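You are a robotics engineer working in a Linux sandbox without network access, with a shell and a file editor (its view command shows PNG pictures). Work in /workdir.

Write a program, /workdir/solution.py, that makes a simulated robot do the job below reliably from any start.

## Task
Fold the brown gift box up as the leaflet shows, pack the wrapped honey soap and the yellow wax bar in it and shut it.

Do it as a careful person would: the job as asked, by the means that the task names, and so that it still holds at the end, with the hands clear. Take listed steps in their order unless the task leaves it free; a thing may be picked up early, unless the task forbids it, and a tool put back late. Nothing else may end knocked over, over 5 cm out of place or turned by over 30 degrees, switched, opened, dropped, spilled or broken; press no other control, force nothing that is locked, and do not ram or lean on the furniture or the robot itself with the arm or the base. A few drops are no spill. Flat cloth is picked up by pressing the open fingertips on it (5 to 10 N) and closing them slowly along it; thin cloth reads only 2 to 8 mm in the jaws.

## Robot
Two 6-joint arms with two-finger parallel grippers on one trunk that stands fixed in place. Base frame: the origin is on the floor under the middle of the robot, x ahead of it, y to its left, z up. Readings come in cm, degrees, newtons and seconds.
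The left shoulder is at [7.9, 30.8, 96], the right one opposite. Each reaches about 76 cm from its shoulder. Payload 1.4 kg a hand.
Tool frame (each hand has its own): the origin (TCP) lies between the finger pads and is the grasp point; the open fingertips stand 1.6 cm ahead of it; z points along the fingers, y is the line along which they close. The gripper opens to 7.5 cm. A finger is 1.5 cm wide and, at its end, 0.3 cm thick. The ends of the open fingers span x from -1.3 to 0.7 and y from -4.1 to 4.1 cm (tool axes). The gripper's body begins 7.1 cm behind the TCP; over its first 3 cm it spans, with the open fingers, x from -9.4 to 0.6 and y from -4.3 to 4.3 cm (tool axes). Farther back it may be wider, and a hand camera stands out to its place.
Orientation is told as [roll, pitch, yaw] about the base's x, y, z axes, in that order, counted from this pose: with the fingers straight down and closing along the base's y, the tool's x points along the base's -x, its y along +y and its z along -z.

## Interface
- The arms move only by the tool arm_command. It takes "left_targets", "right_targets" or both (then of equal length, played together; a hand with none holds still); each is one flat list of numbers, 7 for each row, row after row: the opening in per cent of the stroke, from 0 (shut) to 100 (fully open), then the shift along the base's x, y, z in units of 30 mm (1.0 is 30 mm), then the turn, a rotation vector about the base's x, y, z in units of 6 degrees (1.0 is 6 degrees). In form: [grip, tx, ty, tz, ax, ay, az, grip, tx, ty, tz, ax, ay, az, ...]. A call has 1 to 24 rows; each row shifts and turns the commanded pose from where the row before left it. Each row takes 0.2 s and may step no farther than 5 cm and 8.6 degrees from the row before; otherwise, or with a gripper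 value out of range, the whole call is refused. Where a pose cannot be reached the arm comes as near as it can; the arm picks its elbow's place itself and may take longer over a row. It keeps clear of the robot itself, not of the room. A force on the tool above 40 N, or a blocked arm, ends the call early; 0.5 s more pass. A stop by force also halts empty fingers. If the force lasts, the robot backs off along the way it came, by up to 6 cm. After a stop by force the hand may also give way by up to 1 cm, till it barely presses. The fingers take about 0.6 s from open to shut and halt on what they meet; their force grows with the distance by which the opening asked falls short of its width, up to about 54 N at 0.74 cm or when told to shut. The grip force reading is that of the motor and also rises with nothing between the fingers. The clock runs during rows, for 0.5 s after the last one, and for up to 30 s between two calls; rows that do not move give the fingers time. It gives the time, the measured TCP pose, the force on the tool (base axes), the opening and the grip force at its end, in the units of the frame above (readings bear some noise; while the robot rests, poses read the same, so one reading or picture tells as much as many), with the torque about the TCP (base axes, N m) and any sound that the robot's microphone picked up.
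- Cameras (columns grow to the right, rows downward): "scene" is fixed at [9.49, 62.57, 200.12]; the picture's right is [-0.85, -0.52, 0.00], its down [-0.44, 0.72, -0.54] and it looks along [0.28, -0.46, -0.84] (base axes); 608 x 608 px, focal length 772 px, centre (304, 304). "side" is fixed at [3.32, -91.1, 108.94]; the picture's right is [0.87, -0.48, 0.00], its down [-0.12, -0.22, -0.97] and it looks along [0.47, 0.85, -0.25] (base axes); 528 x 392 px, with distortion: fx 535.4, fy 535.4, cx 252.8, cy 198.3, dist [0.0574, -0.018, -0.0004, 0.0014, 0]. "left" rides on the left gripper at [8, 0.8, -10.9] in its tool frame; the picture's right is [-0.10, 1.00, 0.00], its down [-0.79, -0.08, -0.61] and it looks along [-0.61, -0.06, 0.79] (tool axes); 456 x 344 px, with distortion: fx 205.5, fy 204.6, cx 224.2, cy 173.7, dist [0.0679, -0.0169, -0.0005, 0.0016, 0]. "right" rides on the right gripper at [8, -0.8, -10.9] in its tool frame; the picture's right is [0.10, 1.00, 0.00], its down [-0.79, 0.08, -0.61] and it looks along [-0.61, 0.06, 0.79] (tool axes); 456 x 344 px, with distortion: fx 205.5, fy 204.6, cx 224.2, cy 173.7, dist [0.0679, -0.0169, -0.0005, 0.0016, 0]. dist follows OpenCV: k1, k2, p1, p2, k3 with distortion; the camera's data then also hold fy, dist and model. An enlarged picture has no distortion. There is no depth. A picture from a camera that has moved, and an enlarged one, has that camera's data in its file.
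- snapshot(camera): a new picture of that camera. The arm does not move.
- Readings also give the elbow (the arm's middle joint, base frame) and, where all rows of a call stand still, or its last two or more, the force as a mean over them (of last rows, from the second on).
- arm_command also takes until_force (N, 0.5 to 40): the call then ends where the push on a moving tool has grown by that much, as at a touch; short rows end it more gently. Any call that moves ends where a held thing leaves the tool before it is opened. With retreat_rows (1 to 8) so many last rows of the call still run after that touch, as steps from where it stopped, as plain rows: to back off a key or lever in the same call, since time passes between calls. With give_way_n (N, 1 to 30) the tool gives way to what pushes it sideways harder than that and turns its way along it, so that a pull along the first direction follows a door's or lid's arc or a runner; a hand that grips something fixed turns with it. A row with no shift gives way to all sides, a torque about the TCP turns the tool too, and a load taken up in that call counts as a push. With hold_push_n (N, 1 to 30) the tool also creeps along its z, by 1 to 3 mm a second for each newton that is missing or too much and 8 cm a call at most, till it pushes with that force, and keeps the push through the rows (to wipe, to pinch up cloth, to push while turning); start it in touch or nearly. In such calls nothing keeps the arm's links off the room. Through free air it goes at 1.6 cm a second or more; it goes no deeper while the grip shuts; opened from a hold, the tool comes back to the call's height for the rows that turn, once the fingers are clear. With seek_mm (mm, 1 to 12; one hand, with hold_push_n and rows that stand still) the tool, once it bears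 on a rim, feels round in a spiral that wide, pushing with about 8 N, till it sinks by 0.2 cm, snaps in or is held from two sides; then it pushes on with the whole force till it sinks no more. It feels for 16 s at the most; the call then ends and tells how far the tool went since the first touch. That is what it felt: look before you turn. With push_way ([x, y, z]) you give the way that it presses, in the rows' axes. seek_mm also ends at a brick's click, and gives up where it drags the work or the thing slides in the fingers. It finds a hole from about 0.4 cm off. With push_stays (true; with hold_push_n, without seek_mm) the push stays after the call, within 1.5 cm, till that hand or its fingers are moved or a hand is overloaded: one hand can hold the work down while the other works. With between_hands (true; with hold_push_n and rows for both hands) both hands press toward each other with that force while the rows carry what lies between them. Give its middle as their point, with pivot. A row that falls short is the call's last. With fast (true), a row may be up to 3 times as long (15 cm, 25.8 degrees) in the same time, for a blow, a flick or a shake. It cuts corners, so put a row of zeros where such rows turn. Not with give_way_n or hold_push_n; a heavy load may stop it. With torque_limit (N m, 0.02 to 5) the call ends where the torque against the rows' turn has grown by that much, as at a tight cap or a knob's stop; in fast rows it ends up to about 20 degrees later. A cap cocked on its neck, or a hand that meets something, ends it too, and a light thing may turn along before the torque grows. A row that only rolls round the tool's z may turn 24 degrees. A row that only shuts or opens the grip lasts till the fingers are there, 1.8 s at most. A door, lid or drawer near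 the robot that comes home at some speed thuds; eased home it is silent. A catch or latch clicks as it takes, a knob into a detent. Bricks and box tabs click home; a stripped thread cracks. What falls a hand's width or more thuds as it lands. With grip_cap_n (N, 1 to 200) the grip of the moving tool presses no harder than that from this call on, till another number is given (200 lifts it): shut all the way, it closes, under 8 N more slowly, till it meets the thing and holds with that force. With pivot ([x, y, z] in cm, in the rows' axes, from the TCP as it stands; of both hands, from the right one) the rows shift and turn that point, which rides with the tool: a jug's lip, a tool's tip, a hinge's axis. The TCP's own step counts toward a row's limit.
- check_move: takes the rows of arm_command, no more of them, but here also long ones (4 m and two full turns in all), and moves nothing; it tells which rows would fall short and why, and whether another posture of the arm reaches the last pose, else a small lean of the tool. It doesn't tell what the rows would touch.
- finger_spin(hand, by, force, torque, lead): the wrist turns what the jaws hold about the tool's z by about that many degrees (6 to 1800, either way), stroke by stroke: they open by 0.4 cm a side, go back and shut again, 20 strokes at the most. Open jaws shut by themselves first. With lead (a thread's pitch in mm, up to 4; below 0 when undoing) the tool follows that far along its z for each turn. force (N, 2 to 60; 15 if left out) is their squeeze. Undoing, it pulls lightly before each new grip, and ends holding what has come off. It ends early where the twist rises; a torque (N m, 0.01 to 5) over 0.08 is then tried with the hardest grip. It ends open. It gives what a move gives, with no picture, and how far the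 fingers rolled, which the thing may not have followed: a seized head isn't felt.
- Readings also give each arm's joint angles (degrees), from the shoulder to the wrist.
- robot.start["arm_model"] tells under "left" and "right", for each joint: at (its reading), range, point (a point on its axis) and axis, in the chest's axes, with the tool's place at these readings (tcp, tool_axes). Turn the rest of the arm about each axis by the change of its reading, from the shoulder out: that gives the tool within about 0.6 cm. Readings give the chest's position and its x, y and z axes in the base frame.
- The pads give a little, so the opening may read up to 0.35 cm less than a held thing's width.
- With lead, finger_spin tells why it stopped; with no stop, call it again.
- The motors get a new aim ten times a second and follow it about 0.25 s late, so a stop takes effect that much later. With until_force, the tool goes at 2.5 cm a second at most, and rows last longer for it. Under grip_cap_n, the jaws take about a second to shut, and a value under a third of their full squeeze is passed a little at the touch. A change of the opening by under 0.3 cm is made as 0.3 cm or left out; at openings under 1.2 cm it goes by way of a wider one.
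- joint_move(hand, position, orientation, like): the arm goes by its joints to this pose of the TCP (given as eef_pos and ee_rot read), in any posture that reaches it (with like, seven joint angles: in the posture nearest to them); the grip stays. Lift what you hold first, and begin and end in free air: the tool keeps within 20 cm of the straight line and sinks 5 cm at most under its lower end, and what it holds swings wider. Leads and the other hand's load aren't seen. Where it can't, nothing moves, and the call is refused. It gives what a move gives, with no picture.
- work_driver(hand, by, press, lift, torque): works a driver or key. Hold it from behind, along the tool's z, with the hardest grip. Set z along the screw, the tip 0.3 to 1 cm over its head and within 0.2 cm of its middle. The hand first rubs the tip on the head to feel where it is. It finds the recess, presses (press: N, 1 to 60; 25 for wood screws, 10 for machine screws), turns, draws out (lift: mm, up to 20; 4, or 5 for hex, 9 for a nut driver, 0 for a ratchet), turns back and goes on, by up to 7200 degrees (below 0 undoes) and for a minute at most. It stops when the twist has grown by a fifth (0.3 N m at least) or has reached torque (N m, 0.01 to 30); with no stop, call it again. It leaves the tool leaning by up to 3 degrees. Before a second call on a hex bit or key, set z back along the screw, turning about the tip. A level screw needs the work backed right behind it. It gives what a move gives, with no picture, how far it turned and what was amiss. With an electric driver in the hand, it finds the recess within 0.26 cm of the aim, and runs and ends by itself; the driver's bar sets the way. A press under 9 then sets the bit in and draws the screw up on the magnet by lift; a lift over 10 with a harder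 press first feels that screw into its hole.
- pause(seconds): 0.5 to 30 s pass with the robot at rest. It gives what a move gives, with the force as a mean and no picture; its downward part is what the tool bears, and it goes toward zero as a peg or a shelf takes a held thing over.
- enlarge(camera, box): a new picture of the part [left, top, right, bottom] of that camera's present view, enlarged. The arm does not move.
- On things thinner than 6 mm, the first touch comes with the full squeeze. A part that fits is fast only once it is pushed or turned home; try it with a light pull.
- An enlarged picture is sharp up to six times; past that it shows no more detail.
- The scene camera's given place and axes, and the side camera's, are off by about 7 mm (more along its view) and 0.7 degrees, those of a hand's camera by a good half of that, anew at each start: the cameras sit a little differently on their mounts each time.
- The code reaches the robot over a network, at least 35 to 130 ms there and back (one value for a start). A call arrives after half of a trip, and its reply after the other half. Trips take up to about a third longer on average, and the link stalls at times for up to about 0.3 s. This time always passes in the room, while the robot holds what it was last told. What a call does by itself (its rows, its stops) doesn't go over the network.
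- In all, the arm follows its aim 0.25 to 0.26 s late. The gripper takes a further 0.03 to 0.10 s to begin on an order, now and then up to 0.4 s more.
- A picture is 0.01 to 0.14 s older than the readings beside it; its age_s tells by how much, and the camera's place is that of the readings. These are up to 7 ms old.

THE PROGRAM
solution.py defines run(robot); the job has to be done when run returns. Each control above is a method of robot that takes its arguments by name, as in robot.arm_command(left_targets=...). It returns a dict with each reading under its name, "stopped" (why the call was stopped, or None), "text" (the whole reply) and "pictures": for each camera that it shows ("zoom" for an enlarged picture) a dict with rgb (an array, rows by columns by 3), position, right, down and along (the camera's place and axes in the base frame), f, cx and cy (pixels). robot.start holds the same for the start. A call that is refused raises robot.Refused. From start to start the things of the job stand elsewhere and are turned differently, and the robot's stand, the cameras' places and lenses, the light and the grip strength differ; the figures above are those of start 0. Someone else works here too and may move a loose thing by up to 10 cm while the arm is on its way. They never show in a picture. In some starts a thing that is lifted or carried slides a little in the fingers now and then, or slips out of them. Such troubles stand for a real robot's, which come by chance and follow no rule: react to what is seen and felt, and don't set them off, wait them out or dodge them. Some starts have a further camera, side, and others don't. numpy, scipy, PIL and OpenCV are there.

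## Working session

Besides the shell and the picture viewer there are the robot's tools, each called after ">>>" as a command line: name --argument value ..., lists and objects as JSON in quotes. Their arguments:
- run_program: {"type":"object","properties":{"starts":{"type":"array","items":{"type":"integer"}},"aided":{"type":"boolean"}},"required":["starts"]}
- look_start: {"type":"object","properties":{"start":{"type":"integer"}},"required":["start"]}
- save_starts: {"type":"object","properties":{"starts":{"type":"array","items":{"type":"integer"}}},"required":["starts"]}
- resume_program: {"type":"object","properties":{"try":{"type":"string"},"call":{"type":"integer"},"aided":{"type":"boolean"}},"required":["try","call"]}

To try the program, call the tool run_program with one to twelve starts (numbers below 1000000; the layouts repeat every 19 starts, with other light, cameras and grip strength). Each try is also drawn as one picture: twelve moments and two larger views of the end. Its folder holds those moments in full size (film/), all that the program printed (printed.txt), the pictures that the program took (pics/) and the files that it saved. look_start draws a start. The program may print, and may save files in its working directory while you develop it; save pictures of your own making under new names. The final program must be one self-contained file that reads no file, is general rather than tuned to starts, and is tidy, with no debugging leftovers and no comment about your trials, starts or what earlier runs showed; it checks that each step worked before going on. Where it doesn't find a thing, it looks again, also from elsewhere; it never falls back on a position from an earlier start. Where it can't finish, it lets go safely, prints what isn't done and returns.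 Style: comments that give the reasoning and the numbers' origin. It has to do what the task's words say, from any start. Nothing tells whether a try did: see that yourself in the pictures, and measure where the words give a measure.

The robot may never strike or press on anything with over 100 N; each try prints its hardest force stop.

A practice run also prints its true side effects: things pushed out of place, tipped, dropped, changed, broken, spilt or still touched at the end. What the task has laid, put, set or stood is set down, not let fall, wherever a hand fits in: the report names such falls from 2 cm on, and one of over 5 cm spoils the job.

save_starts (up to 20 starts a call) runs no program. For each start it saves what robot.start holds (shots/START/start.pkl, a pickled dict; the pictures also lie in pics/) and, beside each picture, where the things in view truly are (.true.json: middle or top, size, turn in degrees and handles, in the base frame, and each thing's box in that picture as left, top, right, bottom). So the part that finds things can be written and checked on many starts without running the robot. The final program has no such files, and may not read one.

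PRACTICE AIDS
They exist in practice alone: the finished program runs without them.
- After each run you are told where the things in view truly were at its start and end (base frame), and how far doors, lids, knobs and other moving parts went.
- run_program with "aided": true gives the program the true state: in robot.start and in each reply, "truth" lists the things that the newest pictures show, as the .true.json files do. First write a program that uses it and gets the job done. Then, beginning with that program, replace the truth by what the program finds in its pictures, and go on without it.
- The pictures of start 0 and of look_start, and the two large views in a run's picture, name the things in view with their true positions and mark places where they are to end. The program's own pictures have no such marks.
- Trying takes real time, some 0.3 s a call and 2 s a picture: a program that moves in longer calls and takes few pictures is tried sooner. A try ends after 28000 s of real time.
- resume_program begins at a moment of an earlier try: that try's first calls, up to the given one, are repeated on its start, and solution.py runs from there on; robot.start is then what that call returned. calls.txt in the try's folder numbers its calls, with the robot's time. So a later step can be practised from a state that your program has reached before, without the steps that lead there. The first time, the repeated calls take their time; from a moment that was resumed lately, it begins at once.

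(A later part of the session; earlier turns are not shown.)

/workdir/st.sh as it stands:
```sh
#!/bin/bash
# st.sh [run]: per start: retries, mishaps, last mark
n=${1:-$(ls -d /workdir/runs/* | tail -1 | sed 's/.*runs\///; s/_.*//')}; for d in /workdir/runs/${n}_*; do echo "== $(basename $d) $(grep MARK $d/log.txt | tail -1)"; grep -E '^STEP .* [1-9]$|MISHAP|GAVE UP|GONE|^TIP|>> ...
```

View /workdir/pics/sheet.png

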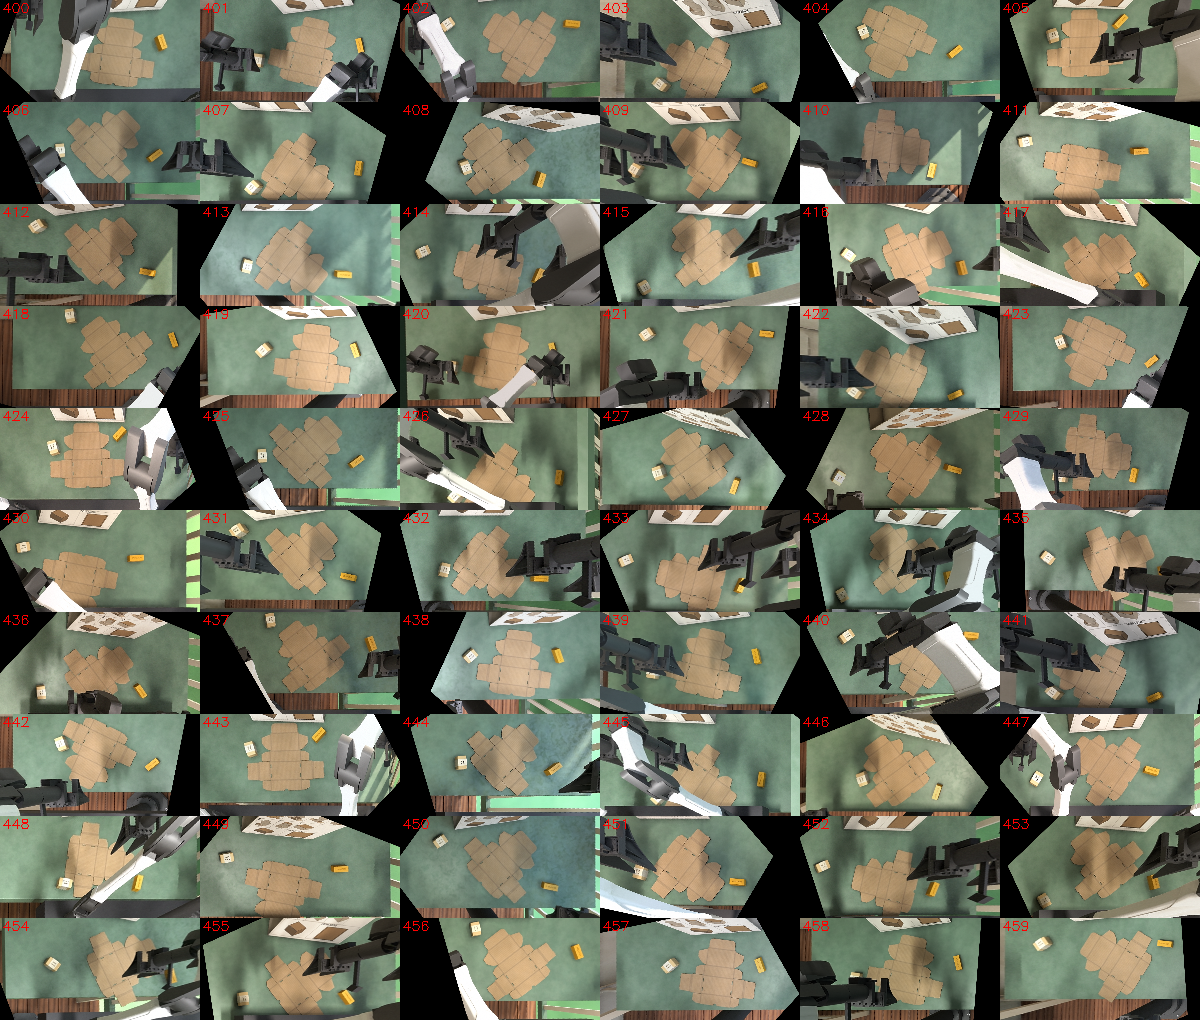

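>>> run_program --starts '[389,391,322,410,412,417,443,444,436,450]' --aided true

```text
start 389: the program ran to its end; ended at 1108 s after 679 calls; force stops 0; side effects: none; picture: runs/135_start389/film.png
truly, at the start (base frame, cm): brown gift box middle [36.1, 0.3, 74.1], turned -53.0 degrees; wrapped honey soap middle [36.4, 22.3, 75.0], turned 19.0 degrees; brown gift box inside top [36.4, 0.6, 74.3], turned -53.0 degrees; yellow wax bar middle [28.7, -21.8, 74.8], turned -19.0 degrees; brown gift box front wall middle [29.3, -4.8, 74.1], turned to 0.0 degrees (shut 90.0, open 0.0); brown gift box right front ear middle [36.2, -13.8, 74.1], turned to -0.0 degrees (shut 90.0, open 0.0); brown gift box right outer wall middle [43.6, -9.7, 74.1], turned to -0.0 degrees (shut 90.0, open 0.0); brown gift box right wall top middle [45.7, -12.4, 74.1], turned to 0.0 degrees (shut 90.0, open 0.0); brown gift box left front ear middle [22.5, 4.4, 74.1], turned to -0.0 degrees (shut 90.0, open 0.0); brown gift box right inner wall middle [47.8, -15.2, 74.1], turned to 0.0 degrees (shut 90.0, open 0.0); brown gift box right back ear middle [49.7, -3.7, 74.1], turned to 0.0 degrees (shut 90.0, open 0.0); brown gift box back wall middle [42.9, 5.5, 74.1], turned to -0.0 degrees (shut 90.0, open 0.0); brown gift box left outer wall middle [28.6, 10.3, 74.1], turned to -0.0 degrees (shut 90.0, open 0.0); brown gift box left wall top middle [26.5, 13.1, 74.1], turned to 0.0 degrees (shut 90.0, open 0.0); brown gift box left back ear middle [36.0, 14.5, 74.1], turned to 0.0 degrees (shut 90.0, open 0.0); brown gift box left inner wall middle [24.4, 15.8, 74.1], turned to 0.0 degrees (shut 90.0, open 0.0)
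truly, at the end (base frame, cm): brown gift box middle [37.0, 0.2, 74.1], turned -91.0 degrees; wrapped honey soap middle [37.9, 2.9, 75.3], turned 0.0 degrees; brown gift box inside top [37.4, 0.2, 74.3], turned -91.0 degrees; yellow wax bar middle [37.9, -3.0, 75.1], turned 0.0 degrees; brown gift box left wall top middle [37.2, 9.3, 80.5], turned to 81.5 degrees (shut 90.0, open 0.0); brown gift box right wall top middle [36.9, -8.8, 80.5], turned to 83.3 degrees (shut 90.0, open 0.0); brown gift box left outer wall middle [37.2, 9.6, 77.3], turned to 89.6 degrees (shut 90.0, open 0.0); brown gift box left front ear middle [34.1, 9.3, 77.2], turned to 89.5 degrees (shut 90.0, open 0.0); brown gift box left inner wall middle [37.2, 8.9, 77.5], turned to 97.8 degrees (shut 90.0, open 0.0); brown gift box right outer wall middle [36.9, -9.1, 77.3], turned to 89.6 degrees (shut 90.0, open 0.0); brown gift box right front ear middle [33.9, -8.7, 77.2], turned to 89.5 degrees (shut 90.0, open 0.0); brown gift box left back ear middle [40.1, 9.2, 77.1], turned to 89.5 degrees (shut 90.0, open 0.0); brown gift box left lid wing middle [37.3, 8.1, 77.9], turned to 99.4 degrees (shut 90.0, open 0.0); brown gift box right inner wall middle [36.9, -8.4, 77.4], turned to 96.0 degrees (shut 90.0, open 0.0); brown gift box right back ear middle [39.9, -8.8, 77.1], turned to 89.5 degrees (shut 90.0, open 0.0); brown gift box right lid wing middle [37.1, -7.4, 78.0], turned to 103.0 degrees (shut 90.0, open 0.0)
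truly, parts that move: brown gift box front wall turns from 90 (shut) to 0 (open) degrees: 0 at the start, 0 to 139.6 on the way, 89.2 at the end; brown gift box right front ear turns from 90 (shut) to 0 (open) degrees: -0 at the start, -9.6 to 147.3 on the way, 89.5 at the end; brown gift box right outer wall turns from 90 (shut) to 0 (open) degrees: -0 at the start, -0 to 90.4 on the way, 89.6 at the end; brown gift box right wall top turns from 90 (shut) to 0 (open) degrees: 0 at the start, 0 to 99.3 on the way, 83.3 at the end; brown gift box left front ear turns from 90 (shut) to 0 (open) degrees: -0 at the start, -9.6 to 147.2 on the way, 89.5 at the end; brown gift box right inner wall turns from 90 (shut) to 0 (open) degrees: 0 at the start, 0 to 111.7 on the way, 96 at the end; brown gift box right back ear turns from 90 (shut) to 0 (open) degrees: 0 at the start, -22.3 to 141.6 on the way, 89.5 at the end; brown gift box back wall turns from 90 (shut) to 0 (open) degrees: -0 at the start, -0.1 to 144.4 on the way, 91.1 at the end
The box is folded, packed and shut.

start 391: the program ran to its end; ended at 1170 s after 672 calls; force stops 0; side effects: none; picture: runs/135_start391/film.png
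truly, at the start (base frame, cm): brown gift box middle [48.9, 9.2, 74.1], turned 172.0 degrees; wrapped honey soap middle [34.1, 23.1, 75.0], turned -101.0 degrees; brown gift box inside top [48.8, 8.8, 74.3], turned 172.0 degrees; yellow wax bar middle [34.7, -20.4, 74.8], turned -13.0 degrees; brown gift box right front ear middle [38.7, 19.1, 74.1], turned to -0.0 degrees (shut 90.0, open 0.0); brown gift box right wall top middle [33.0, 11.4, 74.1], turned to 0.0 degrees (shut 90.0, open 0.0); brown gift box right inner wall middle [29.6, 11.8, 74.1], turned to 0.0 degrees (shut 90.0, open 0.0); brown gift box right outer wall middle [36.5, 10.9, 74.1], turned to -0.0 degrees (shut 90.0, open 0.0); brown gift box right lid wing middle [36.2, -6.2, 74.1], turned to 0.0 degrees (shut 90.0, open 0.0); brown gift box front wall middle [50.0, 17.7, 74.1], turned to 0.0 degrees (shut 90.0, open 0.0); brown gift box right back ear middle [36.5, 2.4, 74.1], turned to 0.0 degrees (shut 90.0, open 0.0); brown gift box lid middle [46.6, -7.6, 74.1], turned to -0.0 degrees (shut 90.0, open 0.0); brown gift box back wall middle [47.7, 0.7, 74.1], turned to -0.0 degrees (shut 90.0, open 0.0); brown gift box tuck flap middle [45.5, -15.5, 74.1], turned to -0.0 degrees (shut 90.0, open 0.0); brown gift box left front ear middle [61.3, 16.0, 74.1], turned to -0.0 degrees (shut 90.0, open 0.0); brown gift box left outer wall middle [61.3, 7.6, 74.1], turned to -0.0 degrees (shut 90.0, open 0.0)
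truly, at the end (base frame, cm): brown gift box middle [38.3, -0.9, 74.1], turned -89.0 degrees; wrapped honey soap middle [38.7, 1.9, 75.3], turned -179.0 degrees; brown gift box inside top [38.7, -0.9, 74.3], turned -89.0 degrees; yellow wax bar middle [39.0, -4.5, 75.1], turned -1.0 degrees; brown gift box left wall top middle [38.1, 8.1, 80.5], turned to 81.6 degrees (shut 90.0, open 0.0); brown gift box right wall top middle [38.5, -9.9, 80.5], turned to 81.2 degrees (shut 90.0, open 0.0); brown gift box left outer wall middle [38.1, 8.5, 77.3], turned to 89.6 degrees (shut 90.0, open 0.0); brown gift box left front ear middle [35.0, 8.1, 77.2], turned to 89.5 degrees (shut 90.0, open 0.0); brown gift box right outer wall middle [38.5, -10.2, 77.3], turned to 89.6 degrees (shut 90.0, open 0.0); brown gift box right front ear middle [35.4, -10.0, 77.2], turned to 89.5 degrees (shut 90.0, open 0.0); brown gift box left inner wall middle [38.1, 7.8, 77.5], turned to 97.7 degrees (shut 90.0, open 0.0); brown gift box left back ear middle [41.0, 8.2, 77.1], turned to 89.5 degrees (shut 90.0, open 0.0); brown gift box right inner wall middle [38.5, -9.5, 77.5], turned to 98.1 degrees (shut 90.0, open 0.0); brown gift box left lid wing middle [38.2, 7.0, 77.9], turned to 99.1 degrees (shut 90.0, open 0.0); brown gift box right back ear middle [41.4, -9.8, 77.1], turned to 89.5 degrees (shut 90.0, open 0.0); brown gift box right lid wing middle [38.5, -8.6, 78.0], turned to 102.5 degrees (shut 90.0, open 0.0)
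truly, parts that move: brown gift box right front ear turns from 90 (shut) to 0 (open) degrees: -0 at the start, -6.7 to 148.4 on the way, 89.5 at the end; brown gift box right wall top turns from 90 (shut) to 0 (open) degrees: 0 at the start, -0.1 to 98.7 on the way, 81.2 at the end; brown gift box right inner wall turns from 90 (shut) to 0 (open) degrees: 0 at the start, 0 to 111.5 on the way, 98.1 at the end; brown gift box right outer wall turns from 90 (shut) to 0 (open) degrees: -0 at the start, -0.7 to 90.4 on the way, 89.6 at the end; brown gift box right lid wing turns from 90 (shut) to 0 (open) degrees: 0 at the start, 0 to 171.2 on the way, 102.5 at the end; brown gift box front wall turns from 90 (shut) to 0 (open) degrees: 0 at the start, 0 to 138.1 on the way, 89.3 at the end; brown gift box right back ear turns from 90 (shut) to 0 (open) degrees: 0 at the start, -22.2 to 140.6 on the way, 89.5 at the end; brown gift box lid turns from 90 (shut) to 0 (open) degrees: -0 at the start, -4.7 to 91.4 on the way, 91.4 at the end
The box is folded, packed and shut.

start 322: the program ran to its end; ended at 1068 s after 659 calls; force stops 0; side effects: none; picture: runs/135_start322/film.png
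truly, at the start (base frame, cm): brown gift box middle [31.5, 3.9, 74.1], turned -142.0 degrees; wrapped honey soap middle [26.1, 34.9, 75.0], turned -174.0 degrees; brown gift box inside top [31.7, 3.6, 74.3], turned -142.0 degrees; yellow wax bar middle [26.7, -25.9, 74.8], turned 35.0 degrees; brown gift box left front ear middle [35.4, 17.5, 74.1], turned to -0.0 degrees (shut 90.0, open 0.0); brown gift box left outer wall middle [41.4, 11.5, 74.1], turned to -0.0 degrees (shut 90.0, open 0.0); brown gift box left wall top middle [44.1, 13.6, 74.1], turned to 0.0 degrees (shut 90.0, open 0.0); brown gift box front wall middle [26.3, 10.6, 74.1], turned to 0.0 degrees (shut 90.0, open 0.0); brown gift box left inner wall middle [46.9, 15.7, 74.1], turned to 0.0 degrees (shut 90.0, open 0.0); brown gift box right back ear middle [27.6, -9.7, 74.1], turned to 0.0 degrees (shut 90.0, open 0.0); brown gift box right outer wall middle [21.6, -3.7, 74.1], turned to -0.0 degrees (shut 90.0, open 0.0); brown gift box right wall top middle [18.8, -5.9, 74.1], turned to 0.0 degrees (shut 90.0, open 0.0); brown gift box left back ear middle [45.6, 4.2, 74.1], turned to 0.0 degrees (shut 90.0, open 0.0); brown gift box right inner wall middle [16.1, -8.0, 74.1], turned to 0.0 degrees (shut 90.0, open 0.0); brown gift box right lid wing middle [33.5, -16.0, 74.1], turned to 0.0 degrees (shut 90.0, open 0.0); brown gift box back wall middle [36.7, -2.9, 74.1], turned to -0.0 degrees (shut 90.0, open 0.0)
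truly, at the end (base frame, cm): brown gift box middle [37.0, -0.5, 74.1], turned -89.0 degrees; wrapped honey soap middle [37.6, 2.1, 75.3], turned -180.0 degrees; brown gift box inside top [37.4, -0.5, 74.3], turned -89.0 degrees; yellow wax bar middle [38.0, -4.1, 75.1], turned 1.0 degrees; brown gift box right wall top middle [37.1, -9.6, 80.5], turned to 83.1 degrees (shut 90.0, open 0.0); brown gift box left wall top middle [36.8, 8.5, 80.5], turned to 83.4 degrees (shut 90.0, open 0.0); brown gift box right outer wall middle [37.1, -9.9, 77.3], turned to 89.6 degrees (shut 90.0, open 0.0); brown gift box left outer wall middle [36.8, 8.8, 77.3], turned to 89.6 degrees (shut 90.0, open 0.0); brown gift box right front ear middle [34.1, -9.6, 77.2], turned to 89.5 degrees (shut 90.0, open 0.0); brown gift box left front ear middle [33.8, 8.4, 77.2], turned to 89.5 degrees (shut 90.0, open 0.0); brown gift box right inner wall middle [37.1, -9.2, 77.4], turned to 96.2 degrees (shut 90.0, open 0.0); brown gift box left inner wall middle [36.8, 8.1, 77.4], turned to 95.9 degrees (shut 90.0, open 0.0); brown gift box left back ear middle [39.8, 8.5, 77.1], turned to 89.5 degrees (shut 90.0, open 0.0); brown gift box right back ear middle [40.1, -9.5, 77.1], turned to 89.5 degrees (shut 90.0, open 0.0); brown gift box left lid wing middle [37.0, 7.3, 77.9], turned to 99.1 degrees (shut 90.0, open 0.0); brown gift box right lid wing middle [37.2, -8.3, 77.9], turned to 101.2 degrees (shut 90.0, open 0.0)
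truly, parts that move: brown gift box left front ear turns from 90 (shut) to 0 (open) degrees: -0 at the start, -3.8 to 147.6 on the way, 89.5 at the end; brown gift box left outer wall turns from 90 (shut) to 0 (open) degrees: -0 at the start, -0 to 90.4 on the way, 89.6 at the end; brown gift box left wall top turns from 90 (shut) to 0 (open) degrees: 0 at the start, -0.1 to 99.3 on the way, 83.4 at the end; brown gift box front wall turns from 90 (shut) to 0 (open) degrees: 0 at the start, 0 to 136.6 on the way, 89.2 at the end; brown gift box left inner wall turns from 90 (shut) to 0 (open) degrees: 0 at the start, 0 to 107.1 on the way, 95.9 at the end; brown gift box right back ear turns from 90 (shut) to 0 (open) degrees: 0 at the start, -21 to 139.1 on the way, 89.5 at the end; brown gift box right outer wall turns from 90 (shut) to 0 (open) degrees: -0 at the start, -0 to 90.4 on the way, 89.6 at the end; brown gift box right wall top turns from 90 (shut) to 0 (open) degrees: 0 at the start, 0 to 98.6 on the way, 83.1 at the end
The box is folded, packed and shut.

start 410: the program ran to its end; ended at 1126 s after 667 calls; force stops 0; side effects: none; picture: runs/135_start410/film.png
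truly, at the start (base frame, cm): brown gift box middle [48.9, 9.2, 74.1], turned 172.0 degrees; wrapped honey soap middle [34.1, 23.1, 75.0], turned -101.0 degrees; brown gift box inside top [48.8, 8.8, 74.3], turned 172.0 degrees; yellow wax bar middle [34.7, -20.4, 74.8], turned -13.0 degrees; brown gift box right front ear middle [38.7, 19.1, 74.1], turned to -0.0 degrees (shut 90.0, open 0.0); brown gift box right wall top middle [33.0, 11.4, 74.1], turned to 0.0 degrees (shut 90.0, open 0.0); brown gift box right inner wall middle [29.6, 11.8, 74.1], turned to 0.0 degrees (shut 90.0, open 0.0); brown gift box right outer wall middle [36.5, 10.9, 74.1], turned to -0.0 degrees (shut 90.0, open 0.0); brown gift box front wall middle [50.0, 17.7, 74.1], turned to 0.0 degrees (shut 90.0, open 0.0); brown gift box right lid wing middle [36.2, -6.2, 74.1], turned to 0.0 degrees (shut 90.0, open 0.0); brown gift box right back ear middle [36.5, 2.4, 74.1], turned to 0.0 degrees (shut 90.0, open 0.0); brown gift box lid middle [46.6, -7.6, 74.1], turned to -0.0 degrees (shut 90.0, open 0.0); brown gift box tuck flap middle [45.5, -15.5, 74.1], turned to -0.0 degrees (shut 90.0, open 0.0); brown gift box back wall middle [47.7, 0.7, 74.1], turned to -0.0 degrees (shut 90.0, open 0.0); brown gift box left front ear middle [61.3, 16.0, 74.1], turned to -0.0 degrees (shut 90.0, open 0.0); brown gift box left outer wall middle [61.3, 7.6, 74.1], turned to -0.0 degrees (shut 90.0, open 0.0)
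truly, at the end (base frame, cm): brown gift box middle [37.6, -0.4, 74.1], turned -91.0 degrees; wrapped honey soap middle [38.3, 2.4, 75.3], turned 179.0 degrees; brown gift box inside top [38.0, -0.4, 74.3], turned -91.0 degrees; yellow wax bar middle [38.0, -3.9, 75.1], turned -1.0 degrees; brown gift box left wall top middle [37.7, 8.6, 80.5], turned to 81.2 degrees (shut 90.0, open 0.0); brown gift box right wall top middle [37.5, -9.4, 80.5], turned to 80.9 degrees (shut 90.0, open 0.0); brown gift box left outer wall middle [37.7, 8.9, 77.3], turned to 89.6 degrees (shut 90.0, open 0.0); brown gift box left front ear middle [34.6, 8.6, 77.2], turned to 89.5 degrees (shut 90.0, open 0.0); brown gift box left inner wall middle [37.6, 8.2, 77.5], turned to 98.1 degrees (shut 90.0, open 0.0); brown gift box right outer wall middle [37.5, -9.8, 77.3], turned to 89.6 degrees (shut 90.0, open 0.0); brown gift box left back ear middle [40.6, 8.6, 77.1], turned to 89.5 degrees (shut 90.0, open 0.0); brown gift box right front ear middle [34.4, -9.4, 77.2], turned to 89.5 degrees (shut 90.0, open 0.0); brown gift box left lid wing middle [37.7, 7.3, 77.9], turned to 101.2 degrees (shut 90.0, open 0.0); brown gift box right inner wall middle [37.5, -9.0, 77.5], turned to 98.4 degrees (shut 90.0, open 0.0); brown gift box right back ear middle [40.4, -9.4, 77.1], turned to 89.5 degrees (shut 90.0, open 0.0); brown gift box right lid wing middle [37.6, -8.1, 77.9], turned to 101.4 degrees (shut 90.0, open 0.0)
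truly, parts that move: brown gift box right front ear turns from 90 (shut) to 0 (open) degrees: -0 at the start, -5.4 to 147.2 on the way, 89.5 at the end; brown gift box right wall top turns from 90 (shut) to 0 (open) degrees: 0 at the start, 0 to 99 on the way, 80.9 at the end; brown gift box right inner wall turns from 90 (shut) to 0 (open) degrees: 0 at the start, 0 to 110 on the way, 98.4 at the end; brown gift box right outer wall turns from 90 (shut) to 0 (open) degrees: -0 at the start, -0.6 to 90.4 on the way, 89.6 at the end; brown gift box front wall turns from 90 (shut) to 0 (open) degrees: 0 at the start, 0 to 137.5 on the way, 89.2 at the end; brown gift box right lid wing turns from 90 (shut) to 0 (open) degrees: 0 at the start, 0 to 169.2 on the way, 101.4 at the end; brown gift box right back ear turns from 90 (shut) to 0 (open) degrees: 0 at the start, -23 to 140.5 on the way, 89.5 at the end; brown gift box lid turns from 90 (shut) to 0 (open) degrees: -0 at the start, -4.6 to 91.3 on the way, 91.3 at the end
The box is folded, packed and shut.

start 412: the program ran to its end; ended at 1131 s after 643 calls; force stops 0; side effects: none; picture: runs/135_start412/film.png
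truly, at the start (base frame, cm): brown gift box middle [44.0, 3.5, 74.1], turned -138.0 degrees; wrapped honey soap middle [61.5, 36.3, 75.0], turned -55.0 degrees; brown gift box inside top [44.2, 3.2, 74.3], turned -138.0 degrees; yellow wax bar middle [34.6, -28.5, 74.8], turned 78.0 degrees; brown gift box right inner wall middle [29.6, -9.5, 74.1], turned to 0.0 degrees (shut 90.0, open 0.0); brown gift box right wall top middle [32.1, -7.2, 74.1], turned to 0.0 degrees (shut 90.0, open 0.0); brown gift box right outer wall middle [34.7, -4.9, 74.1], turned to -0.0 degrees (shut 90.0, open 0.0); brown gift box right back ear middle [41.2, -10.3, 74.1], turned to 0.0 degrees (shut 90.0, open 0.0); brown gift box right front ear middle [29.9, 2.1, 74.1], turned to -0.0 degrees (shut 90.0, open 0.0); brown gift box right lid wing middle [47.6, -16.1, 74.1], turned to 0.0 degrees (shut 90.0, open 0.0); brown gift box back wall middle [49.7, -2.8, 74.1], turned to -0.0 degrees (shut 90.0, open 0.0); brown gift box front wall middle [38.2, 9.8, 74.1], turned to 0.0 degrees (shut 90.0, open 0.0); brown gift box lid middle [55.4, -9.0, 74.1], turned to -0.0 degrees (shut 90.0, open 0.0); brown gift box tuck flap middle [60.8, -14.9, 74.1], turned to -0.0 degrees (shut 90.0, open 0.0); brown gift box left back ear middle [58.0, 5.0, 74.1], turned to 0.0 degrees (shut 90.0, open 0.0); brown gift box left outer wall middle [53.2, 12.0, 74.1], turned to -0.0 degrees (shut 90.0, open 0.0)
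truly, at the end (base frame, cm): brown gift box middle [37.4, 0.2, 74.1], turned -89.0 degrees; wrapped honey soap middle [37.7, 3.0, 75.3], turned 1.0 degrees; brown gift box left wall top middle [37.3, 9.2, 80.5], turned to 82.5 degrees (shut 90.0, open 0.0); brown gift box right wall top middle [37.5, -8.8, 80.5], turned to 81.4 degrees (shut 90.0, open 0.0); brown gift box left outer wall middle [37.3, 9.5, 77.3], turned to 89.6 degrees (shut 90.0, open 0.0); brown gift box left front ear middle [34.2, 9.1, 77.2], turned to 89.5 degrees (shut 90.0, open 0.0); brown gift box right outer wall middle [37.5, -9.2, 77.3], turned to 89.6 degrees (shut 90.0, open 0.0); brown gift box left inner wall middle [37.3, 8.8, 77.4], turned to 96.8 degrees (shut 90.0, open 0.0); brown gift box left back ear middle [40.2, 9.2, 77.1], turned to 89.5 degrees (shut 90.0, open 0.0); brown gift box left lid wing middle [37.4, 7.9, 77.9], turned to 101.5 degrees (shut 90.0, open 0.0); brown gift box right back ear middle [40.5, -8.8, 77.1], turned to 89.5 degrees (shut 90.0, open 0.0); brown gift box right lid wing middle [37.6, -7.5, 78.0], turned to 103.0 degrees (shut 90.0, open 0.0); brown gift box lid middle [37.4, 0.2, 80.2], turned to 91.4 degrees (shut 90.0, open 0.0); brown gift box front wall middle [31.9, 0.1, 77.3], turned to 89.3 degrees (shut 90.0, open 0.0); brown gift box tuck flap middle [32.3, 0.1, 77.2], turned to 88.2 degrees (shut 90.0, open 0.0); brown gift box back wall middle [42.7, 0.3, 77.3], turned to 91.1 degrees (shut 90.0, open 0.0)
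truly, parts that move: brown gift box right inner wall turns from 90 (shut) to 0 (open) degrees: 0 at the start, -0.1 to 111 on the way, 97.8 at the end; brown gift box right wall top turns from 90 (shut) to 0 (open) degrees: 0 at the start, -0.1 to 98.8 on the way, 81.4 at the end; brown gift box right outer wall turns from 90 (shut) to 0 (open) degrees: -0 at the start, -0 to 90.4 on the way, 89.6 at the end; brown gift box right back ear turns from 90 (shut) to 0 (open) degrees: 0 at the start, -22.5 to 141.4 on the way, 89.5 at the end; brown gift box right front ear turns from 90 (shut) to 0 (open) degrees: -0 at the start, -6.9 to 149 on the way, 89.5 at the end; brown gift box right lid wing turns from 90 (shut) to 0 (open) degrees: 0 at the start, 0 to 172 on the way, 103 at the end; brown gift box back wall turns from 90 (shut) to 0 (open) degrees: -0 at the start, -0.1 to 144.5 on the way, 91.1 at the end; brown gift box front wall turns from 90 (shut) to 0 (open) degrees: 0 at the start, 0 to 138.3 on the way, 89.3 at the end
The box is folded, packed and shut.

start 417: the program ran to its end; ended at 1107 s after 684 calls; force stops 0; side effects: none; picture: runs/135_start417/film.png
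truly, at the start (base frame, cm): brown gift box middle [31.5, 3.9, 74.1], turned -142.0 degrees; wrapped honey soap middle [26.1, 34.9, 75.0], turned -174.0 degrees; brown gift box inside top [31.7, 3.6, 74.3], turned -142.0 degrees; yellow wax bar middle [26.7, -25.9, 74.8], turned 35.0 degrees; brown gift box left front ear middle [35.4, 17.5, 74.1], turned to -0.0 degrees (shut 90.0, open 0.0); brown gift box left outer wall middle [41.4, 11.5, 74.1], turned to -0.0 degrees (shut 90.0, open 0.0); brown gift box left wall top middle [44.1, 13.6, 74.1], turned to 0.0 degrees (shut 90.0, open 0.0); brown gift box front wall middle [26.3, 10.6, 74.1], turned to 0.0 degrees (shut 90.0, open 0.0); brown gift box left inner wall middle [46.9, 15.7, 74.1], turned to 0.0 degrees (shut 90.0, open 0.0); brown gift box right back ear middle [27.6, -9.7, 74.1], turned to 0.0 degrees (shut 90.0, open 0.0); brown gift box right outer wall middle [21.6, -3.7, 74.1], turned to -0.0 degrees (shut 90.0, open 0.0); brown gift box right wall top middle [18.8, -5.9, 74.1], turned to 0.0 degrees (shut 90.0, open 0.0); brown gift box left back ear middle [45.6, 4.2, 74.1], turned to 0.0 degrees (shut 90.0, open 0.0); brown gift box right inner wall middle [16.1, -8.0, 74.1], turned to 0.0 degrees (shut 90.0, open 0.0); brown gift box back wall middle [36.7, -2.9, 74.1], turned to -0.0 degrees (shut 90.0, open 0.0); brown gift box right lid wing middle [33.5, -16.0, 74.1], turned to 0.0 degrees (shut 90.0, open 0.0)
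truly, at the end (base frame, cm): brown gift box middle [36.3, -0.3, 74.1], turned -89.0 degrees; wrapped honey soap middle [37.3, 2.4, 75.3], turned -180.0 degrees; brown gift box inside top [36.7, -0.3, 74.3], turned -89.0 degrees; yellow wax bar middle [37.4, -4.2, 75.1], turned 1.0 degrees; brown gift box right wall top middle [36.6, -9.3, 80.5], turned to 80.8 degrees (shut 90.0, open 0.0); brown gift box left wall top middle [36.1, 8.7, 80.5], turned to 82.6 degrees (shut 90.0, open 0.0); brown gift box right outer wall middle [36.6, -9.7, 77.3], turned to 89.6 degrees (shut 90.0, open 0.0); brown gift box left outer wall middle [36.1, 9.0, 77.3], turned to 89.6 degrees (shut 90.0, open 0.0); brown gift box left front ear middle [33.1, 8.6, 77.2], turned to 89.5 degrees (shut 90.0, open 0.0); brown gift box left inner wall middle [36.1, 8.3, 77.4], turned to 96.7 degrees (shut 90.0, open 0.0); brown gift box left back ear middle [39.1, 8.8, 77.1], turned to 89.5 degrees (shut 90.0, open 0.0); brown gift box right back ear middle [39.5, -9.3, 77.1], turned to 89.5 degrees (shut 90.0, open 0.0); brown gift box right lid wing middle [36.6, -8.1, 77.9], turned to 100.2 degrees (shut 90.0, open 0.0); brown gift box left lid wing middle [36.3, 7.5, 77.9], turned to 100.4 degrees (shut 90.0, open 0.0); brown gift box lid middle [36.4, -0.3, 80.2], turned to 91.4 degrees (shut 90.0, open 0.0); brown gift box front wall middle [30.9, -0.5, 77.3], turned to 89.2 degrees (shut 90.0, open 0.0)
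truly, parts that move: brown gift box left front ear turns from 90 (shut) to 0 (open) degrees: -0 at the start, -5.7 to 145.7 on the way, 89.5 at the end; brown gift box left outer wall turns from 90 (shut) to 0 (open) degrees: -0 at the start, -0 to 90.4 on the way, 89.6 at the end; brown gift box left wall top turns from 90 (shut) to 0 (open) degrees: 0 at the start, -0.1 to 99.3 on the way, 82.6 at the end; brown gift box front wall turns from 90 (shut) to 0 (open) degrees: 0 at the start, 0 to 137.7 on the way, 89.2 at the end; brown gift box left inner wall turns from 90 (shut) to 0 (open) degrees: 0 at the start, 0 to 99.9 on the way, 96.7 at the end; brown gift box right back ear turns from 90 (shut) to 0 (open) degrees: 0 at the start, -24.7 to 139.7 on the way, 89.5 at the end; brown gift box right outer wall turns from 90 (shut) to 0 (open) degrees: -0 at the start, -0.1 to 90.4 on the way, 89.6 at the end; brown gift box right wall top turns from 90 (shut) to 0 (open) degrees: 0 at the start, 0 to 98.7 on the way, 80.8 at the end
The box is folded, packed and shut.

start 443: the program ran to its end; ended at 1182 s after 699 calls; force stops 0; side effects: none; picture: runs/135_start443/film.png
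truly, at the start (base frame, cm): brown gift box middle [39.5, 9.1, 74.1], turned -88.0 degrees; wrapped honey soap middle [51.4, 29.1, 75.0], turned -164.0 degrees; brown gift box inside top [39.9, 9.1, 74.3], turned -88.0 degrees; yellow wax bar middle [60.0, -10.8, 74.8], turned -43.0 degrees; brown gift box left inner wall middle [38.9, 28.5, 74.1], turned to 0.0 degrees (shut 90.0, open 0.0); brown gift box left wall top middle [39.0, 25.1, 74.1], turned to 0.0 degrees (shut 90.0, open 0.0); brown gift box left front ear middle [30.7, 20.2, 74.1], turned to -0.0 degrees (shut 90.0, open 0.0); brown gift box right inner wall middle [40.0, -10.3, 74.1], turned to 0.0 degrees (shut 90.0, open 0.0); brown gift box left outer wall middle [39.1, 21.6, 74.1], turned to -0.0 degrees (shut 90.0, open 0.0)
truly, at the end (base frame, cm): brown gift box middle [37.4, 0.9, 74.1], turned -90.0 degrees; wrapped honey soap middle [38.1, 3.6, 75.3], turned 179.0 degrees; brown gift box inside top [37.8, 0.9, 74.3], turned -90.0 degrees; yellow wax bar middle [38.1, -2.8, 75.1], turned -1.0 degrees; brown gift box left wall top middle [37.5, 9.9, 80.5], turned to 81.5 degrees (shut 90.0, open 0.0); brown gift box right wall top middle [37.3, -8.1, 80.5], turned to 81.6 degrees (shut 90.0, open 0.0); brown gift box left outer wall middle [37.5, 10.2, 77.3], turned to 89.6 degrees (shut 90.0, open 0.0); brown gift box left front ear middle [34.4, 9.9, 77.2], turned to 89.5 degrees (shut 90.0, open 0.0); brown gift box left inner wall middle [37.5, 9.5, 77.5], turned to 97.8 degrees (shut 90.0, open 0.0); brown gift box left back ear middle [40.4, 9.9, 77.1], turned to 89.5 degrees (shut 90.0, open 0.0); brown gift box left lid wing middle [37.6, 8.6, 77.9], turned to 100.7 degrees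 (shut 90.0, open 0.0); brown gift box right outer wall middle [37.3, -8.5, 77.3], turned to 89.6 degrees (shut 90.0, open 0.0); brown gift box right front ear middle [34.3, -8.1, 77.2], turned to 89.5 degrees (shut 90.0, open 0.0); brown gift box right inner wall middle [37.3, -7.8, 77.5], turned to 97.7 degrees (shut 90.0, open 0.0); brown gift box right back ear middle [40.3, -8.2, 77.1], turned to 89.5 degrees (shut 90.0, open 0.0); brown gift box right lid wing middle [37.5, -6.9, 77.9], turned to 101.4 degrees (shut 90.0, open 0.0)
truly, parts that move: brown gift box left inner wall turns from 90 (shut) to 0 (open) degrees: 0 at the start, 0 to 107 on the way, 97.8 at the end; brown gift box left wall top turns from 90 (shut) to 0 (open) degrees: 0 at the start, -0.1 to 99.4 on the way, 81.5 at the end; brown gift box left front ear turns from 90 (shut) to 0 (open) degrees: -0 at the start, -5.8 to 148.4 on the way, 89.5 at the end; brown gift box right inner wall turns from 90 (shut) to 0 (open) degrees: 0 at the start, 0 to 110.1 on the way, 97.7 at the end; brown gift box left outer wall turns from 90 (shut) to 0 (open) degrees: -0 at the start, -0.1 to 90.4 on the way, 89.6 at the end; brown gift box left back ear turns from 90 (shut) to 0 (open) degrees: 0 at the start, -25.5 to 143.6 on the way, 89.5 at the end; brown gift box left lid wing turns from 90 (shut) to 0 (open) degrees: 0 at the start, 0 to 168.1 on the way, 100.7 at the end; brown gift box front wall turns from 90 (shut) to 0 (open) degrees: 0 at the start, 0 to 137.7 on the way, 89.2 at the end
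The box is folded, packed and shut.

start 444: the program ran to its end; ended at 1184 s after 686 calls; force stops 0; side effects: none; picture: runs/135_start444/film.png
truly, at the start (base frame, cm): brown gift box middle [45.3, 1.1, 74.1], turned -137.0 degrees; wrapped honey soap middle [45.3, 24.6, 75.0], turned 4.0 degrees; brown gift box inside top [45.6, 0.8, 74.3], turned -137.0 degrees; yellow wax bar middle [41.9, -31.4, 74.8], turned 127.0 degrees; brown gift box right inner wall middle [31.2, -12.2, 74.1], turned to 0.0 degrees (shut 90.0, open 0.0); brown gift box right wall top middle [33.7, -9.9, 74.1], turned to 0.0 degrees (shut 90.0, open 0.0); brown gift box right back ear middle [42.8, -12.8, 74.1], turned to 0.0 degrees (shut 90.0, open 0.0); brown gift box right outer wall middle [36.2, -7.5, 74.1], turned to -0.0 degrees (shut 90.0, open 0.0); brown gift box right lid wing middle [49.3, -18.4, 74.1], turned to 0.0 degrees (shut 90.0, open 0.0); brown gift box right front ear middle [31.3, -0.6, 74.1], turned to -0.0 degrees (shut 90.0, open 0.0); brown gift box back wall middle [51.2, -5.1, 74.1], turned to -0.0 degrees (shut 90.0, open 0.0); brown gift box lid middle [56.9, -11.2, 74.1], turned to -0.0 degrees (shut 90.0, open 0.0); brown gift box front wall middle [39.5, 7.3, 74.1], turned to 0.0 degrees (shut 90.0, open 0.0); brown gift box tuck flap middle [62.4, -17.0, 74.1], turned to -0.0 degrees (shut 90.0, open 0.0); brown gift box left back ear middle [59.4, 2.8, 74.1], turned to 0.0 degrees (shut 90.0, open 0.0); brown gift box left front ear middle [47.8, 15.0, 74.1], turned to -0.0 degrees (shut 90.0, open 0.0)
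truly, at the end (base frame, cm): brown gift box middle [35.8, 0.9, 74.1], turned -88.0 degrees; wrapped honey soap middle [36.6, 3.7, 75.3], turned 3.0 degrees; brown gift box inside top [36.2, 0.9, 74.3], turned -88.0 degrees; yellow wax bar middle [36.8, -2.4, 75.1], turned -178.0 degrees; brown gift box left wall top middle [35.6, 9.9, 80.5], turned to 81.8 degrees (shut 90.0, open 0.0); brown gift box right wall top middle [36.1, -8.1, 80.5], turned to 81.8 degrees (shut 90.0, open 0.0); brown gift box left outer wall middle [35.6, 10.2, 77.3], turned to 89.6 degrees (shut 90.0, open 0.0); brown gift box left front ear middle [32.5, 9.8, 77.2], turned to 89.5 degrees (shut 90.0, open 0.0); brown gift box left inner wall middle [35.6, 9.5, 77.5], turned to 97.5 degrees (shut 90.0, open 0.0); brown gift box right outer wall middle [36.1, -8.5, 77.3], turned to 89.6 degrees (shut 90.0, open 0.0); brown gift box left back ear middle [38.5, 10.0, 77.1], turned to 89.5 degrees (shut 90.0, open 0.0); brown gift box right front ear middle [33.0, -8.2, 77.2], turned to 89.5 degrees (shut 90.0, open 0.0); brown gift box left lid wing middle [35.7, 8.6, 77.9], turned to 101.7 degrees (shut 90.0, open 0.0); brown gift box right inner wall middle [36.1, -7.8, 77.5], turned to 97.5 degrees (shut 90.0, open 0.0); brown gift box right back ear middle [39.0, -8.0, 77.1], turned to 89.5 degrees (shut 90.0, open 0.0); brown gift box right lid wing middle [36.2, -6.9, 77.9], turned to 101.1 degrees (shut 90.0, open 0.0)
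truly, parts that move: brown gift box right inner wall turns from 90 (shut) to 0 (open) degrees: 0 at the start, 0 to 111.4 on the way, 97.5 at the end; brown gift box right wall top turns from 90 (shut) to 0 (open) degrees: 0 at the start, -0.1 to 98 on the way, 81.8 at the end; brown gift box right back ear turns from 90 (shut) to 0 (open) degrees: 0 at the start, -17.5 to 140.4 on the way, 89.5 at the end; brown gift box right outer wall turns from 90 (shut) to 0 (open) degrees: -0 at the start, -0.6 to 90.4 on the way, 89.6 at the end; brown gift box right lid wing turns from 90 (shut) to 0 (open) degrees: 0 at the start, 0 to 169.7 on the way, 101.1 at the end; brown gift box right front ear turns from 90 (shut) to 0 (open) degrees: -0 at the start, -6.2 to 150.4 on the way, 89.5 at the end; brown gift box back wall turns from 90 (shut) to 0 (open) degrees: -0 at the start, -0 to 142.7 on the way, 91.1 at the end; brown gift box lid turns from 90 (shut) to 0 (open) degrees: -0 at the start, -7.3 to 91.4 on the way, 91.4 at the end
The box is folded, packed and shut.

start 436: the program ran to its end; ended at 1104 s after 670 calls; force stops 0; side effects: none; picture: runs/135_start436/film.png
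truly, at the start (base frame, cm): brown gift box middle [31.5, 3.9, 74.1], turned -142.0 degrees; wrapped honey soap middle [26.1, 34.9, 75.0], turned -174.0 degrees; brown gift box inside top [31.7, 3.6, 74.3], turned -142.0 degrees; yellow wax bar middle [26.7, -25.9, 74.8], turned 35.0 degrees; brown gift box left front ear middle [35.4, 17.5, 74.1], turned to -0.0 degrees (shut 90.0, open 0.0); brown gift box right back ear middle [27.6, -9.7, 74.1], turned to 0.0 degrees (shut 90.0, open 0.0); brown gift box front wall middle [26.3, 10.6, 74.1], turned to 0.0 degrees (shut 90.0, open 0.0); brown gift box right outer wall middle [21.6, -3.7, 74.1], turned to -0.0 degrees (shut 90.0, open 0.0); brown gift box right wall top middle [18.8, -5.9, 74.1], turned to 0.0 degrees (shut 90.0, open 0.0); brown gift box left outer wall middle [41.4, 11.5, 74.1], turned to -0.0 degrees (shut 90.0, open 0.0); brown gift box right inner wall middle [16.1, -8.0, 74.1], turned to 0.0 degrees (shut 90.0, open 0.0); brown gift box left wall top middle [44.1, 13.6, 74.1], turned to 0.0 degrees (shut 90.0, open 0.0); brown gift box right lid wing middle [33.5, -16.0, 74.1], turned to 0.0 degrees (shut 90.0, open 0.0); brown gift box left inner wall middle [46.9, 15.7, 74.1], turned to 0.0 degrees (shut 90.0, open 0.0); brown gift box back wall middle [36.7, -2.9, 74.1], turned to -0.0 degrees (shut 90.0, open 0.0); brown gift box right front ear middle [17.3, 3.6, 74.1], turned to -0.0 degrees (shut 90.0, open 0.0)
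truly, at the end (base frame, cm): brown gift box middle [37.6, 0.6, 74.1], turned -89.0 degrees; wrapped honey soap middle [38.7, 3.2, 75.3], turned -179.0 degrees; brown gift box inside top [38.0, 0.6, 74.3], turned -89.0 degrees; yellow wax bar middle [38.5, -2.8, 75.1], turned 0.0 degrees; brown gift box left wall top middle [37.3, 9.6, 80.5], turned to 83.7 degrees (shut 90.0, open 0.0); brown gift box right wall top middle [37.8, -8.4, 80.5], turned to 83.2 degrees (shut 90.0, open 0.0); brown gift box left outer wall middle [37.3, 9.9, 77.3], turned to 89.6 degrees (shut 90.0, open 0.0); brown gift box left front ear middle [34.3, 9.5, 77.2], turned to 89.5 degrees (shut 90.0, open 0.0); brown gift box right outer wall middle [37.8, -8.8, 77.3], turned to 89.6 degrees (shut 90.0, open 0.0); brown gift box left inner wall middle [37.3, 9.2, 77.4], turned to 95.6 degrees (shut 90.0, open 0.0); brown gift box left back ear middle [40.3, 9.7, 77.1], turned to 89.5 degrees (shut 90.0, open 0.0); brown gift box right inner wall middle [37.8, -8.1, 77.4], turned to 96.1 degrees (shut 90.0, open 0.0); brown gift box left lid wing middle [37.5, 8.3, 77.9], turned to 101.3 degrees (shut 90.0, open 0.0); brown gift box right back ear middle [40.7, -8.4, 77.1], turned to 89.5 degrees (shut 90.0, open 0.0); brown gift box right lid wing middle [37.9, -7.2, 77.9], turned to 101.1 degrees (shut 90.0, open 0.0); brown gift box lid middle [37.6, 0.6, 80.2], turned to 91.4 degrees (shut 90.0, open 0.0)
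truly, parts that move: brown gift box left front ear turns from 90 (shut) to 0 (open) degrees: -0 at the start, -7.3 to 145.7 on the way, 89.5 at the end; brown gift box right back ear turns from 90 (shut) to 0 (open) degrees: 0 at the start, -20.7 to 140.6 on the way, 89.5 at the end; brown gift box front wall turns from 90 (shut) to 0 (open) degrees: 0 at the start, 0 to 138.5 on the way, 89.2 at the end; brown gift box right outer wall turns from 90 (shut) to 0 (open) degrees: -0 at the start, -0 to 90.4 on the way, 89.6 at the end; brown gift box right wall top turns from 90 (shut) to 0 (open) degrees: 0 at the start, 0 to 99.1 on the way, 83.2 at the end; brown gift box left outer wall turns from 90 (shut) to 0 (open) degrees: -0 at the start, -0 to 90.4 on the way, 89.6 at the end; brown gift box right inner wall turns from 90 (shut) to 0 (open) degrees: 0 at the start, 0 to 110.4 on the way, 96.1 at the end; brown gift box left wall top turns from 90 (shut) to 0 (open) degrees: 0 at the start, 0 to 99.3 on the way, 83.7 at the end
The box is folded, packed and shut.

start 450: the program ran to its end; ended at 1078 s after 661 calls; force stops 0; side effects: none; picture: runs/135_start450/film.png
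truly, at the start (base frame, cm): brown gift box middle [44.0, 3.5, 74.1], turned -138.0 degrees; wrapped honey soap middle [61.5, 36.3, 75.0], turned -55.0 degrees; brown gift box inside top [44.2, 3.2, 74.3], turned -138.0 degrees; yellow wax bar middle [34.6, -28.5, 74.8], turned 78.0 degrees; brown gift box right inner wall middle [29.6, -9.5, 74.1], turned to 0.0 degrees (shut 90.0, open 0.0); brown gift box right wall top middle [32.1, -7.2, 74.1], turned to 0.0 degrees (shut 90.0, open 0.0); brown gift box right outer wall middle [34.7, -4.9, 74.1], turned to -0.0 degrees (shut 90.0, open 0.0); brown gift box right back ear middle [41.2, -10.3, 74.1], turned to 0.0 degrees (shut 90.0, open 0.0); brown gift box right front ear middle [29.9, 2.1, 74.1], turned to -0.0 degrees (shut 90.0, open 0.0); brown gift box right lid wing middle [47.6, -16.1, 74.1], turned to 0.0 degrees (shut 90.0, open 0.0); brown gift box back wall middle [49.7, -2.8, 74.1], turned to -0.0 degrees (shut 90.0, open 0.0); brown gift box front wall middle [38.2, 9.8, 74.1], turned to 0.0 degrees (shut 90.0, open 0.0); brown gift box lid middle [55.4, -9.0, 74.1], turned to -0.0 degrees (shut 90.0, open 0.0); brown gift box tuck flap middle [60.8, -14.9, 74.1], turned to -0.0 degrees (shut 90.0, open 0.0); brown gift box left back ear middle [58.0, 5.0, 74.1], turned to 0.0 degrees (shut 90.0, open 0.0); brown gift box left outer wall middle [53.2, 12.0, 74.1], turned to -0.0 degrees (shut 90.0, open 0.0)
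truly, at the end (base frame, cm): brown gift box middle [38.0, 0.2, 74.1], turned -91.0 degrees; wrapped honey soap middle [38.9, 3.0, 75.3], turned -1.0 degrees; brown gift box inside top [38.4, 0.2, 74.3], turned -91.0 degrees; yellow wax bar middle [38.5, -3.3, 75.1], turned 0.0 degrees; brown gift box left wall top middle [38.1, 9.2, 80.5], turned to 81.0 degrees (shut 90.0, open 0.0); brown gift box right wall top middle [37.9, -8.9, 80.5], turned to 81.2 degrees (shut 90.0, open 0.0); brown gift box left outer wall middle [38.2, 9.5, 77.3], turned to 89.6 degrees (shut 90.0, open 0.0); brown gift box right outer wall middle [37.9, -9.2, 77.3], turned to 89.6 degrees (shut 90.0, open 0.0); brown gift box left front ear middle [35.1, 9.2, 77.2], turned to 89.5 degrees (shut 90.0, open 0.0); brown gift box right front ear middle [34.9, -8.8, 77.2], turned to 89.5 degrees (shut 90.0, open 0.0); brown gift box left inner wall middle [38.1, 8.8, 77.5], turned to 98.3 degrees (shut 90.0, open 0.0); brown gift box right inner wall middle [37.9, -8.5, 77.5], turned to 98.1 degrees (shut 90.0, open 0.0); brown gift box right back ear middle [40.9, -8.9, 77.1], turned to 89.5 degrees (shut 90.0, open 0.0); brown gift box left back ear middle [41.1, 9.1, 77.1], turned to 89.5 degrees (shut 90.0, open 0.0); brown gift box left lid wing middle [38.2, 7.9, 78.0], turned to 102.1 degrees (shut 90.0, open 0.0); brown gift box right lid wing middle [38.1, -7.6, 78.0], turned to 102.0 degrees (shut 90.0, open 0.0)
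truly, parts that move: brown gift box right inner wall turns from 90 (shut) to 0 (open) degrees: 0 at the start, 0 to 110 on the way, 98.1 at the end; brown gift box right wall top turns from 90 (shut) to 0 (open) degrees: 0 at the start, -0.1 to 98.5 on the way, 81.2 at the end; brown gift box right outer wall turns from 90 (shut) to 0 (open) degrees: -0 at the start, -0 to 90.4 on the way, 89.6 at the end; brown gift box right back ear turns from 90 (shut) to 0 (open) degrees: 0 at the start, -24.4 to 142.1 on the way, 89.5 at the end; brown gift box right front ear turns from 90 (shut) to 0 (open) degrees: -0 at the start, -7.6 to 149.2 on the way, 89.5 at the end; brown gift box right lid wing turns from 90 (shut) to 0 (open) degrees: 0 at the start, 0 to 170.6 on the way, 102 at the end; brown gift box back wall turns from 90 (shut) to 0 (open) degrees: -0 at the start, -0 to 145.2 on the way, 91.1 at the end; brown gift box front wall turns from 90 (shut) to 0 (open) degrees: 0 at the start, 0 to 138.6 on the way, 89.2 at the end
The box is folded, packed and shut.
```

```bash
cd /workdir; ./st.sh 135; grep -c "" /dev/null; grep -h "MISHAP\|GONE\|TIP" runs/135_*/log.txt; for d in runs/135_*; do echo $d $(grep "wax" $d/log.txt | grep "^bar" | awk '{print $5}' | sort | head -4 | tr '\n' ' '); done
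```

```text
== 135_start322 MARK shut call 659 t 1067.40 cpu 47 MB 279
  >> 628 stopped in row 3 (left hand): the held thing left the tool; the commanded pose is now the measured one
PEEK end 659 37.0 -0.5 -89.0 0.0 Rwi=101 Lwi=99
== 135_start389 MARK shut call 679 t 1108.10 cpu 49 MB 283
GONE wax bar 2.50
PEEK end 679 37.0 0.2 -91.0 0.0 Rwi=103 Lwi=99
== 135_start391 MARK shut call 672 t 1169.70 cpu 42 MB 278
  >> 374 stopped in row 2 (right hand): the held thing left the tool; the commanded pose is now the measured one
SLACK left stopped in row 2 (right hand): the held thing left the tool; the commanded pose is now the measured one
  >> 618 the right forearm leant on something, up to 5 N
PEEK end 672 38.3 -0.9 -89.0 0.0 Rwi=102 Lwi=99
== 135_start410 MARK shut call 667 t 1125.50 cpu 46 MB 279
PEEK end 667 37.6 -0.4 -91.0 0.0 Rwi=101 Lwi=101
== 135_start412 MARK shut call 643 t 1130.20 cpu 42 MB 279
PEEK end 643 37.4 0.2 -89.0 0.0 Rwi=103 Lwi=102
== 135_start417 MARK shut call 684 t 1107.20 cpu 46 MB 280
GONE soap 2.50
PEEK end 684 36.3 -0.3 -89.0 0.0 Rwi=100 Lwi=100
== 135_start436 MARK shut call 670 t 1103.30 cpu 49 MB 272
PEEK end 670 37.6 0.6 -89.0 0.0 Rwi=101 Lwi=101
== 135_start443 MARK shut call 699 t 1181.20 cpu 48 MB 275
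GONE wax bar 2.50
PEEK end 699 37.4 0.9 -90.0 0.0 Rwi=101 Lwi=101
== 135_start444 MARK shut call 686 t 1183.00 cpu 54 MB 274
GONE wax bar 2.50
PEEK end 686 35.8 0.9 -88.0 0.0 Rwi=101 Lwi=102
== 135_start450 MARK shut call 661 t 1077.70 cpu 54 MB 280
GONE wax bar 2.50
GONE soap 0
PEEK end 661 38.0 0.2 -91.0 0.0 Rwi=102 Lwi=102
0
GONE wax bar 2.50
GONE soap 2.50
GONE wax bar 2.50
GONE wax bar 2.50
GONE wax bar 2.50
GONE soap 0
runs/135_start322 q0.81 q0.93 q0.94 q0.96
runs/135_start389 q0.00 q0.67 q0.73 q0.76
runs/135_start391 q0.79 q0.84 q0.86 q0.89
runs/135_start410 q0.88 q0.91 q0.93 q0.99
runs/135_start412 q0.90 q0.91 q0.97 q0.99
runs/135_start417 q0.91 q0.97 q0.99 q1.00
runs/135_start436 q0.92 q0.97 q0.97 q0.99
runs/135_start443 q-0.10 q0.64 q0.90 q0.96
runs/135_start444 q-0.03 q0.00 q0.00 q0.00
runs/135_start450 q0.73 q0.81 q0.87 q1.00
```

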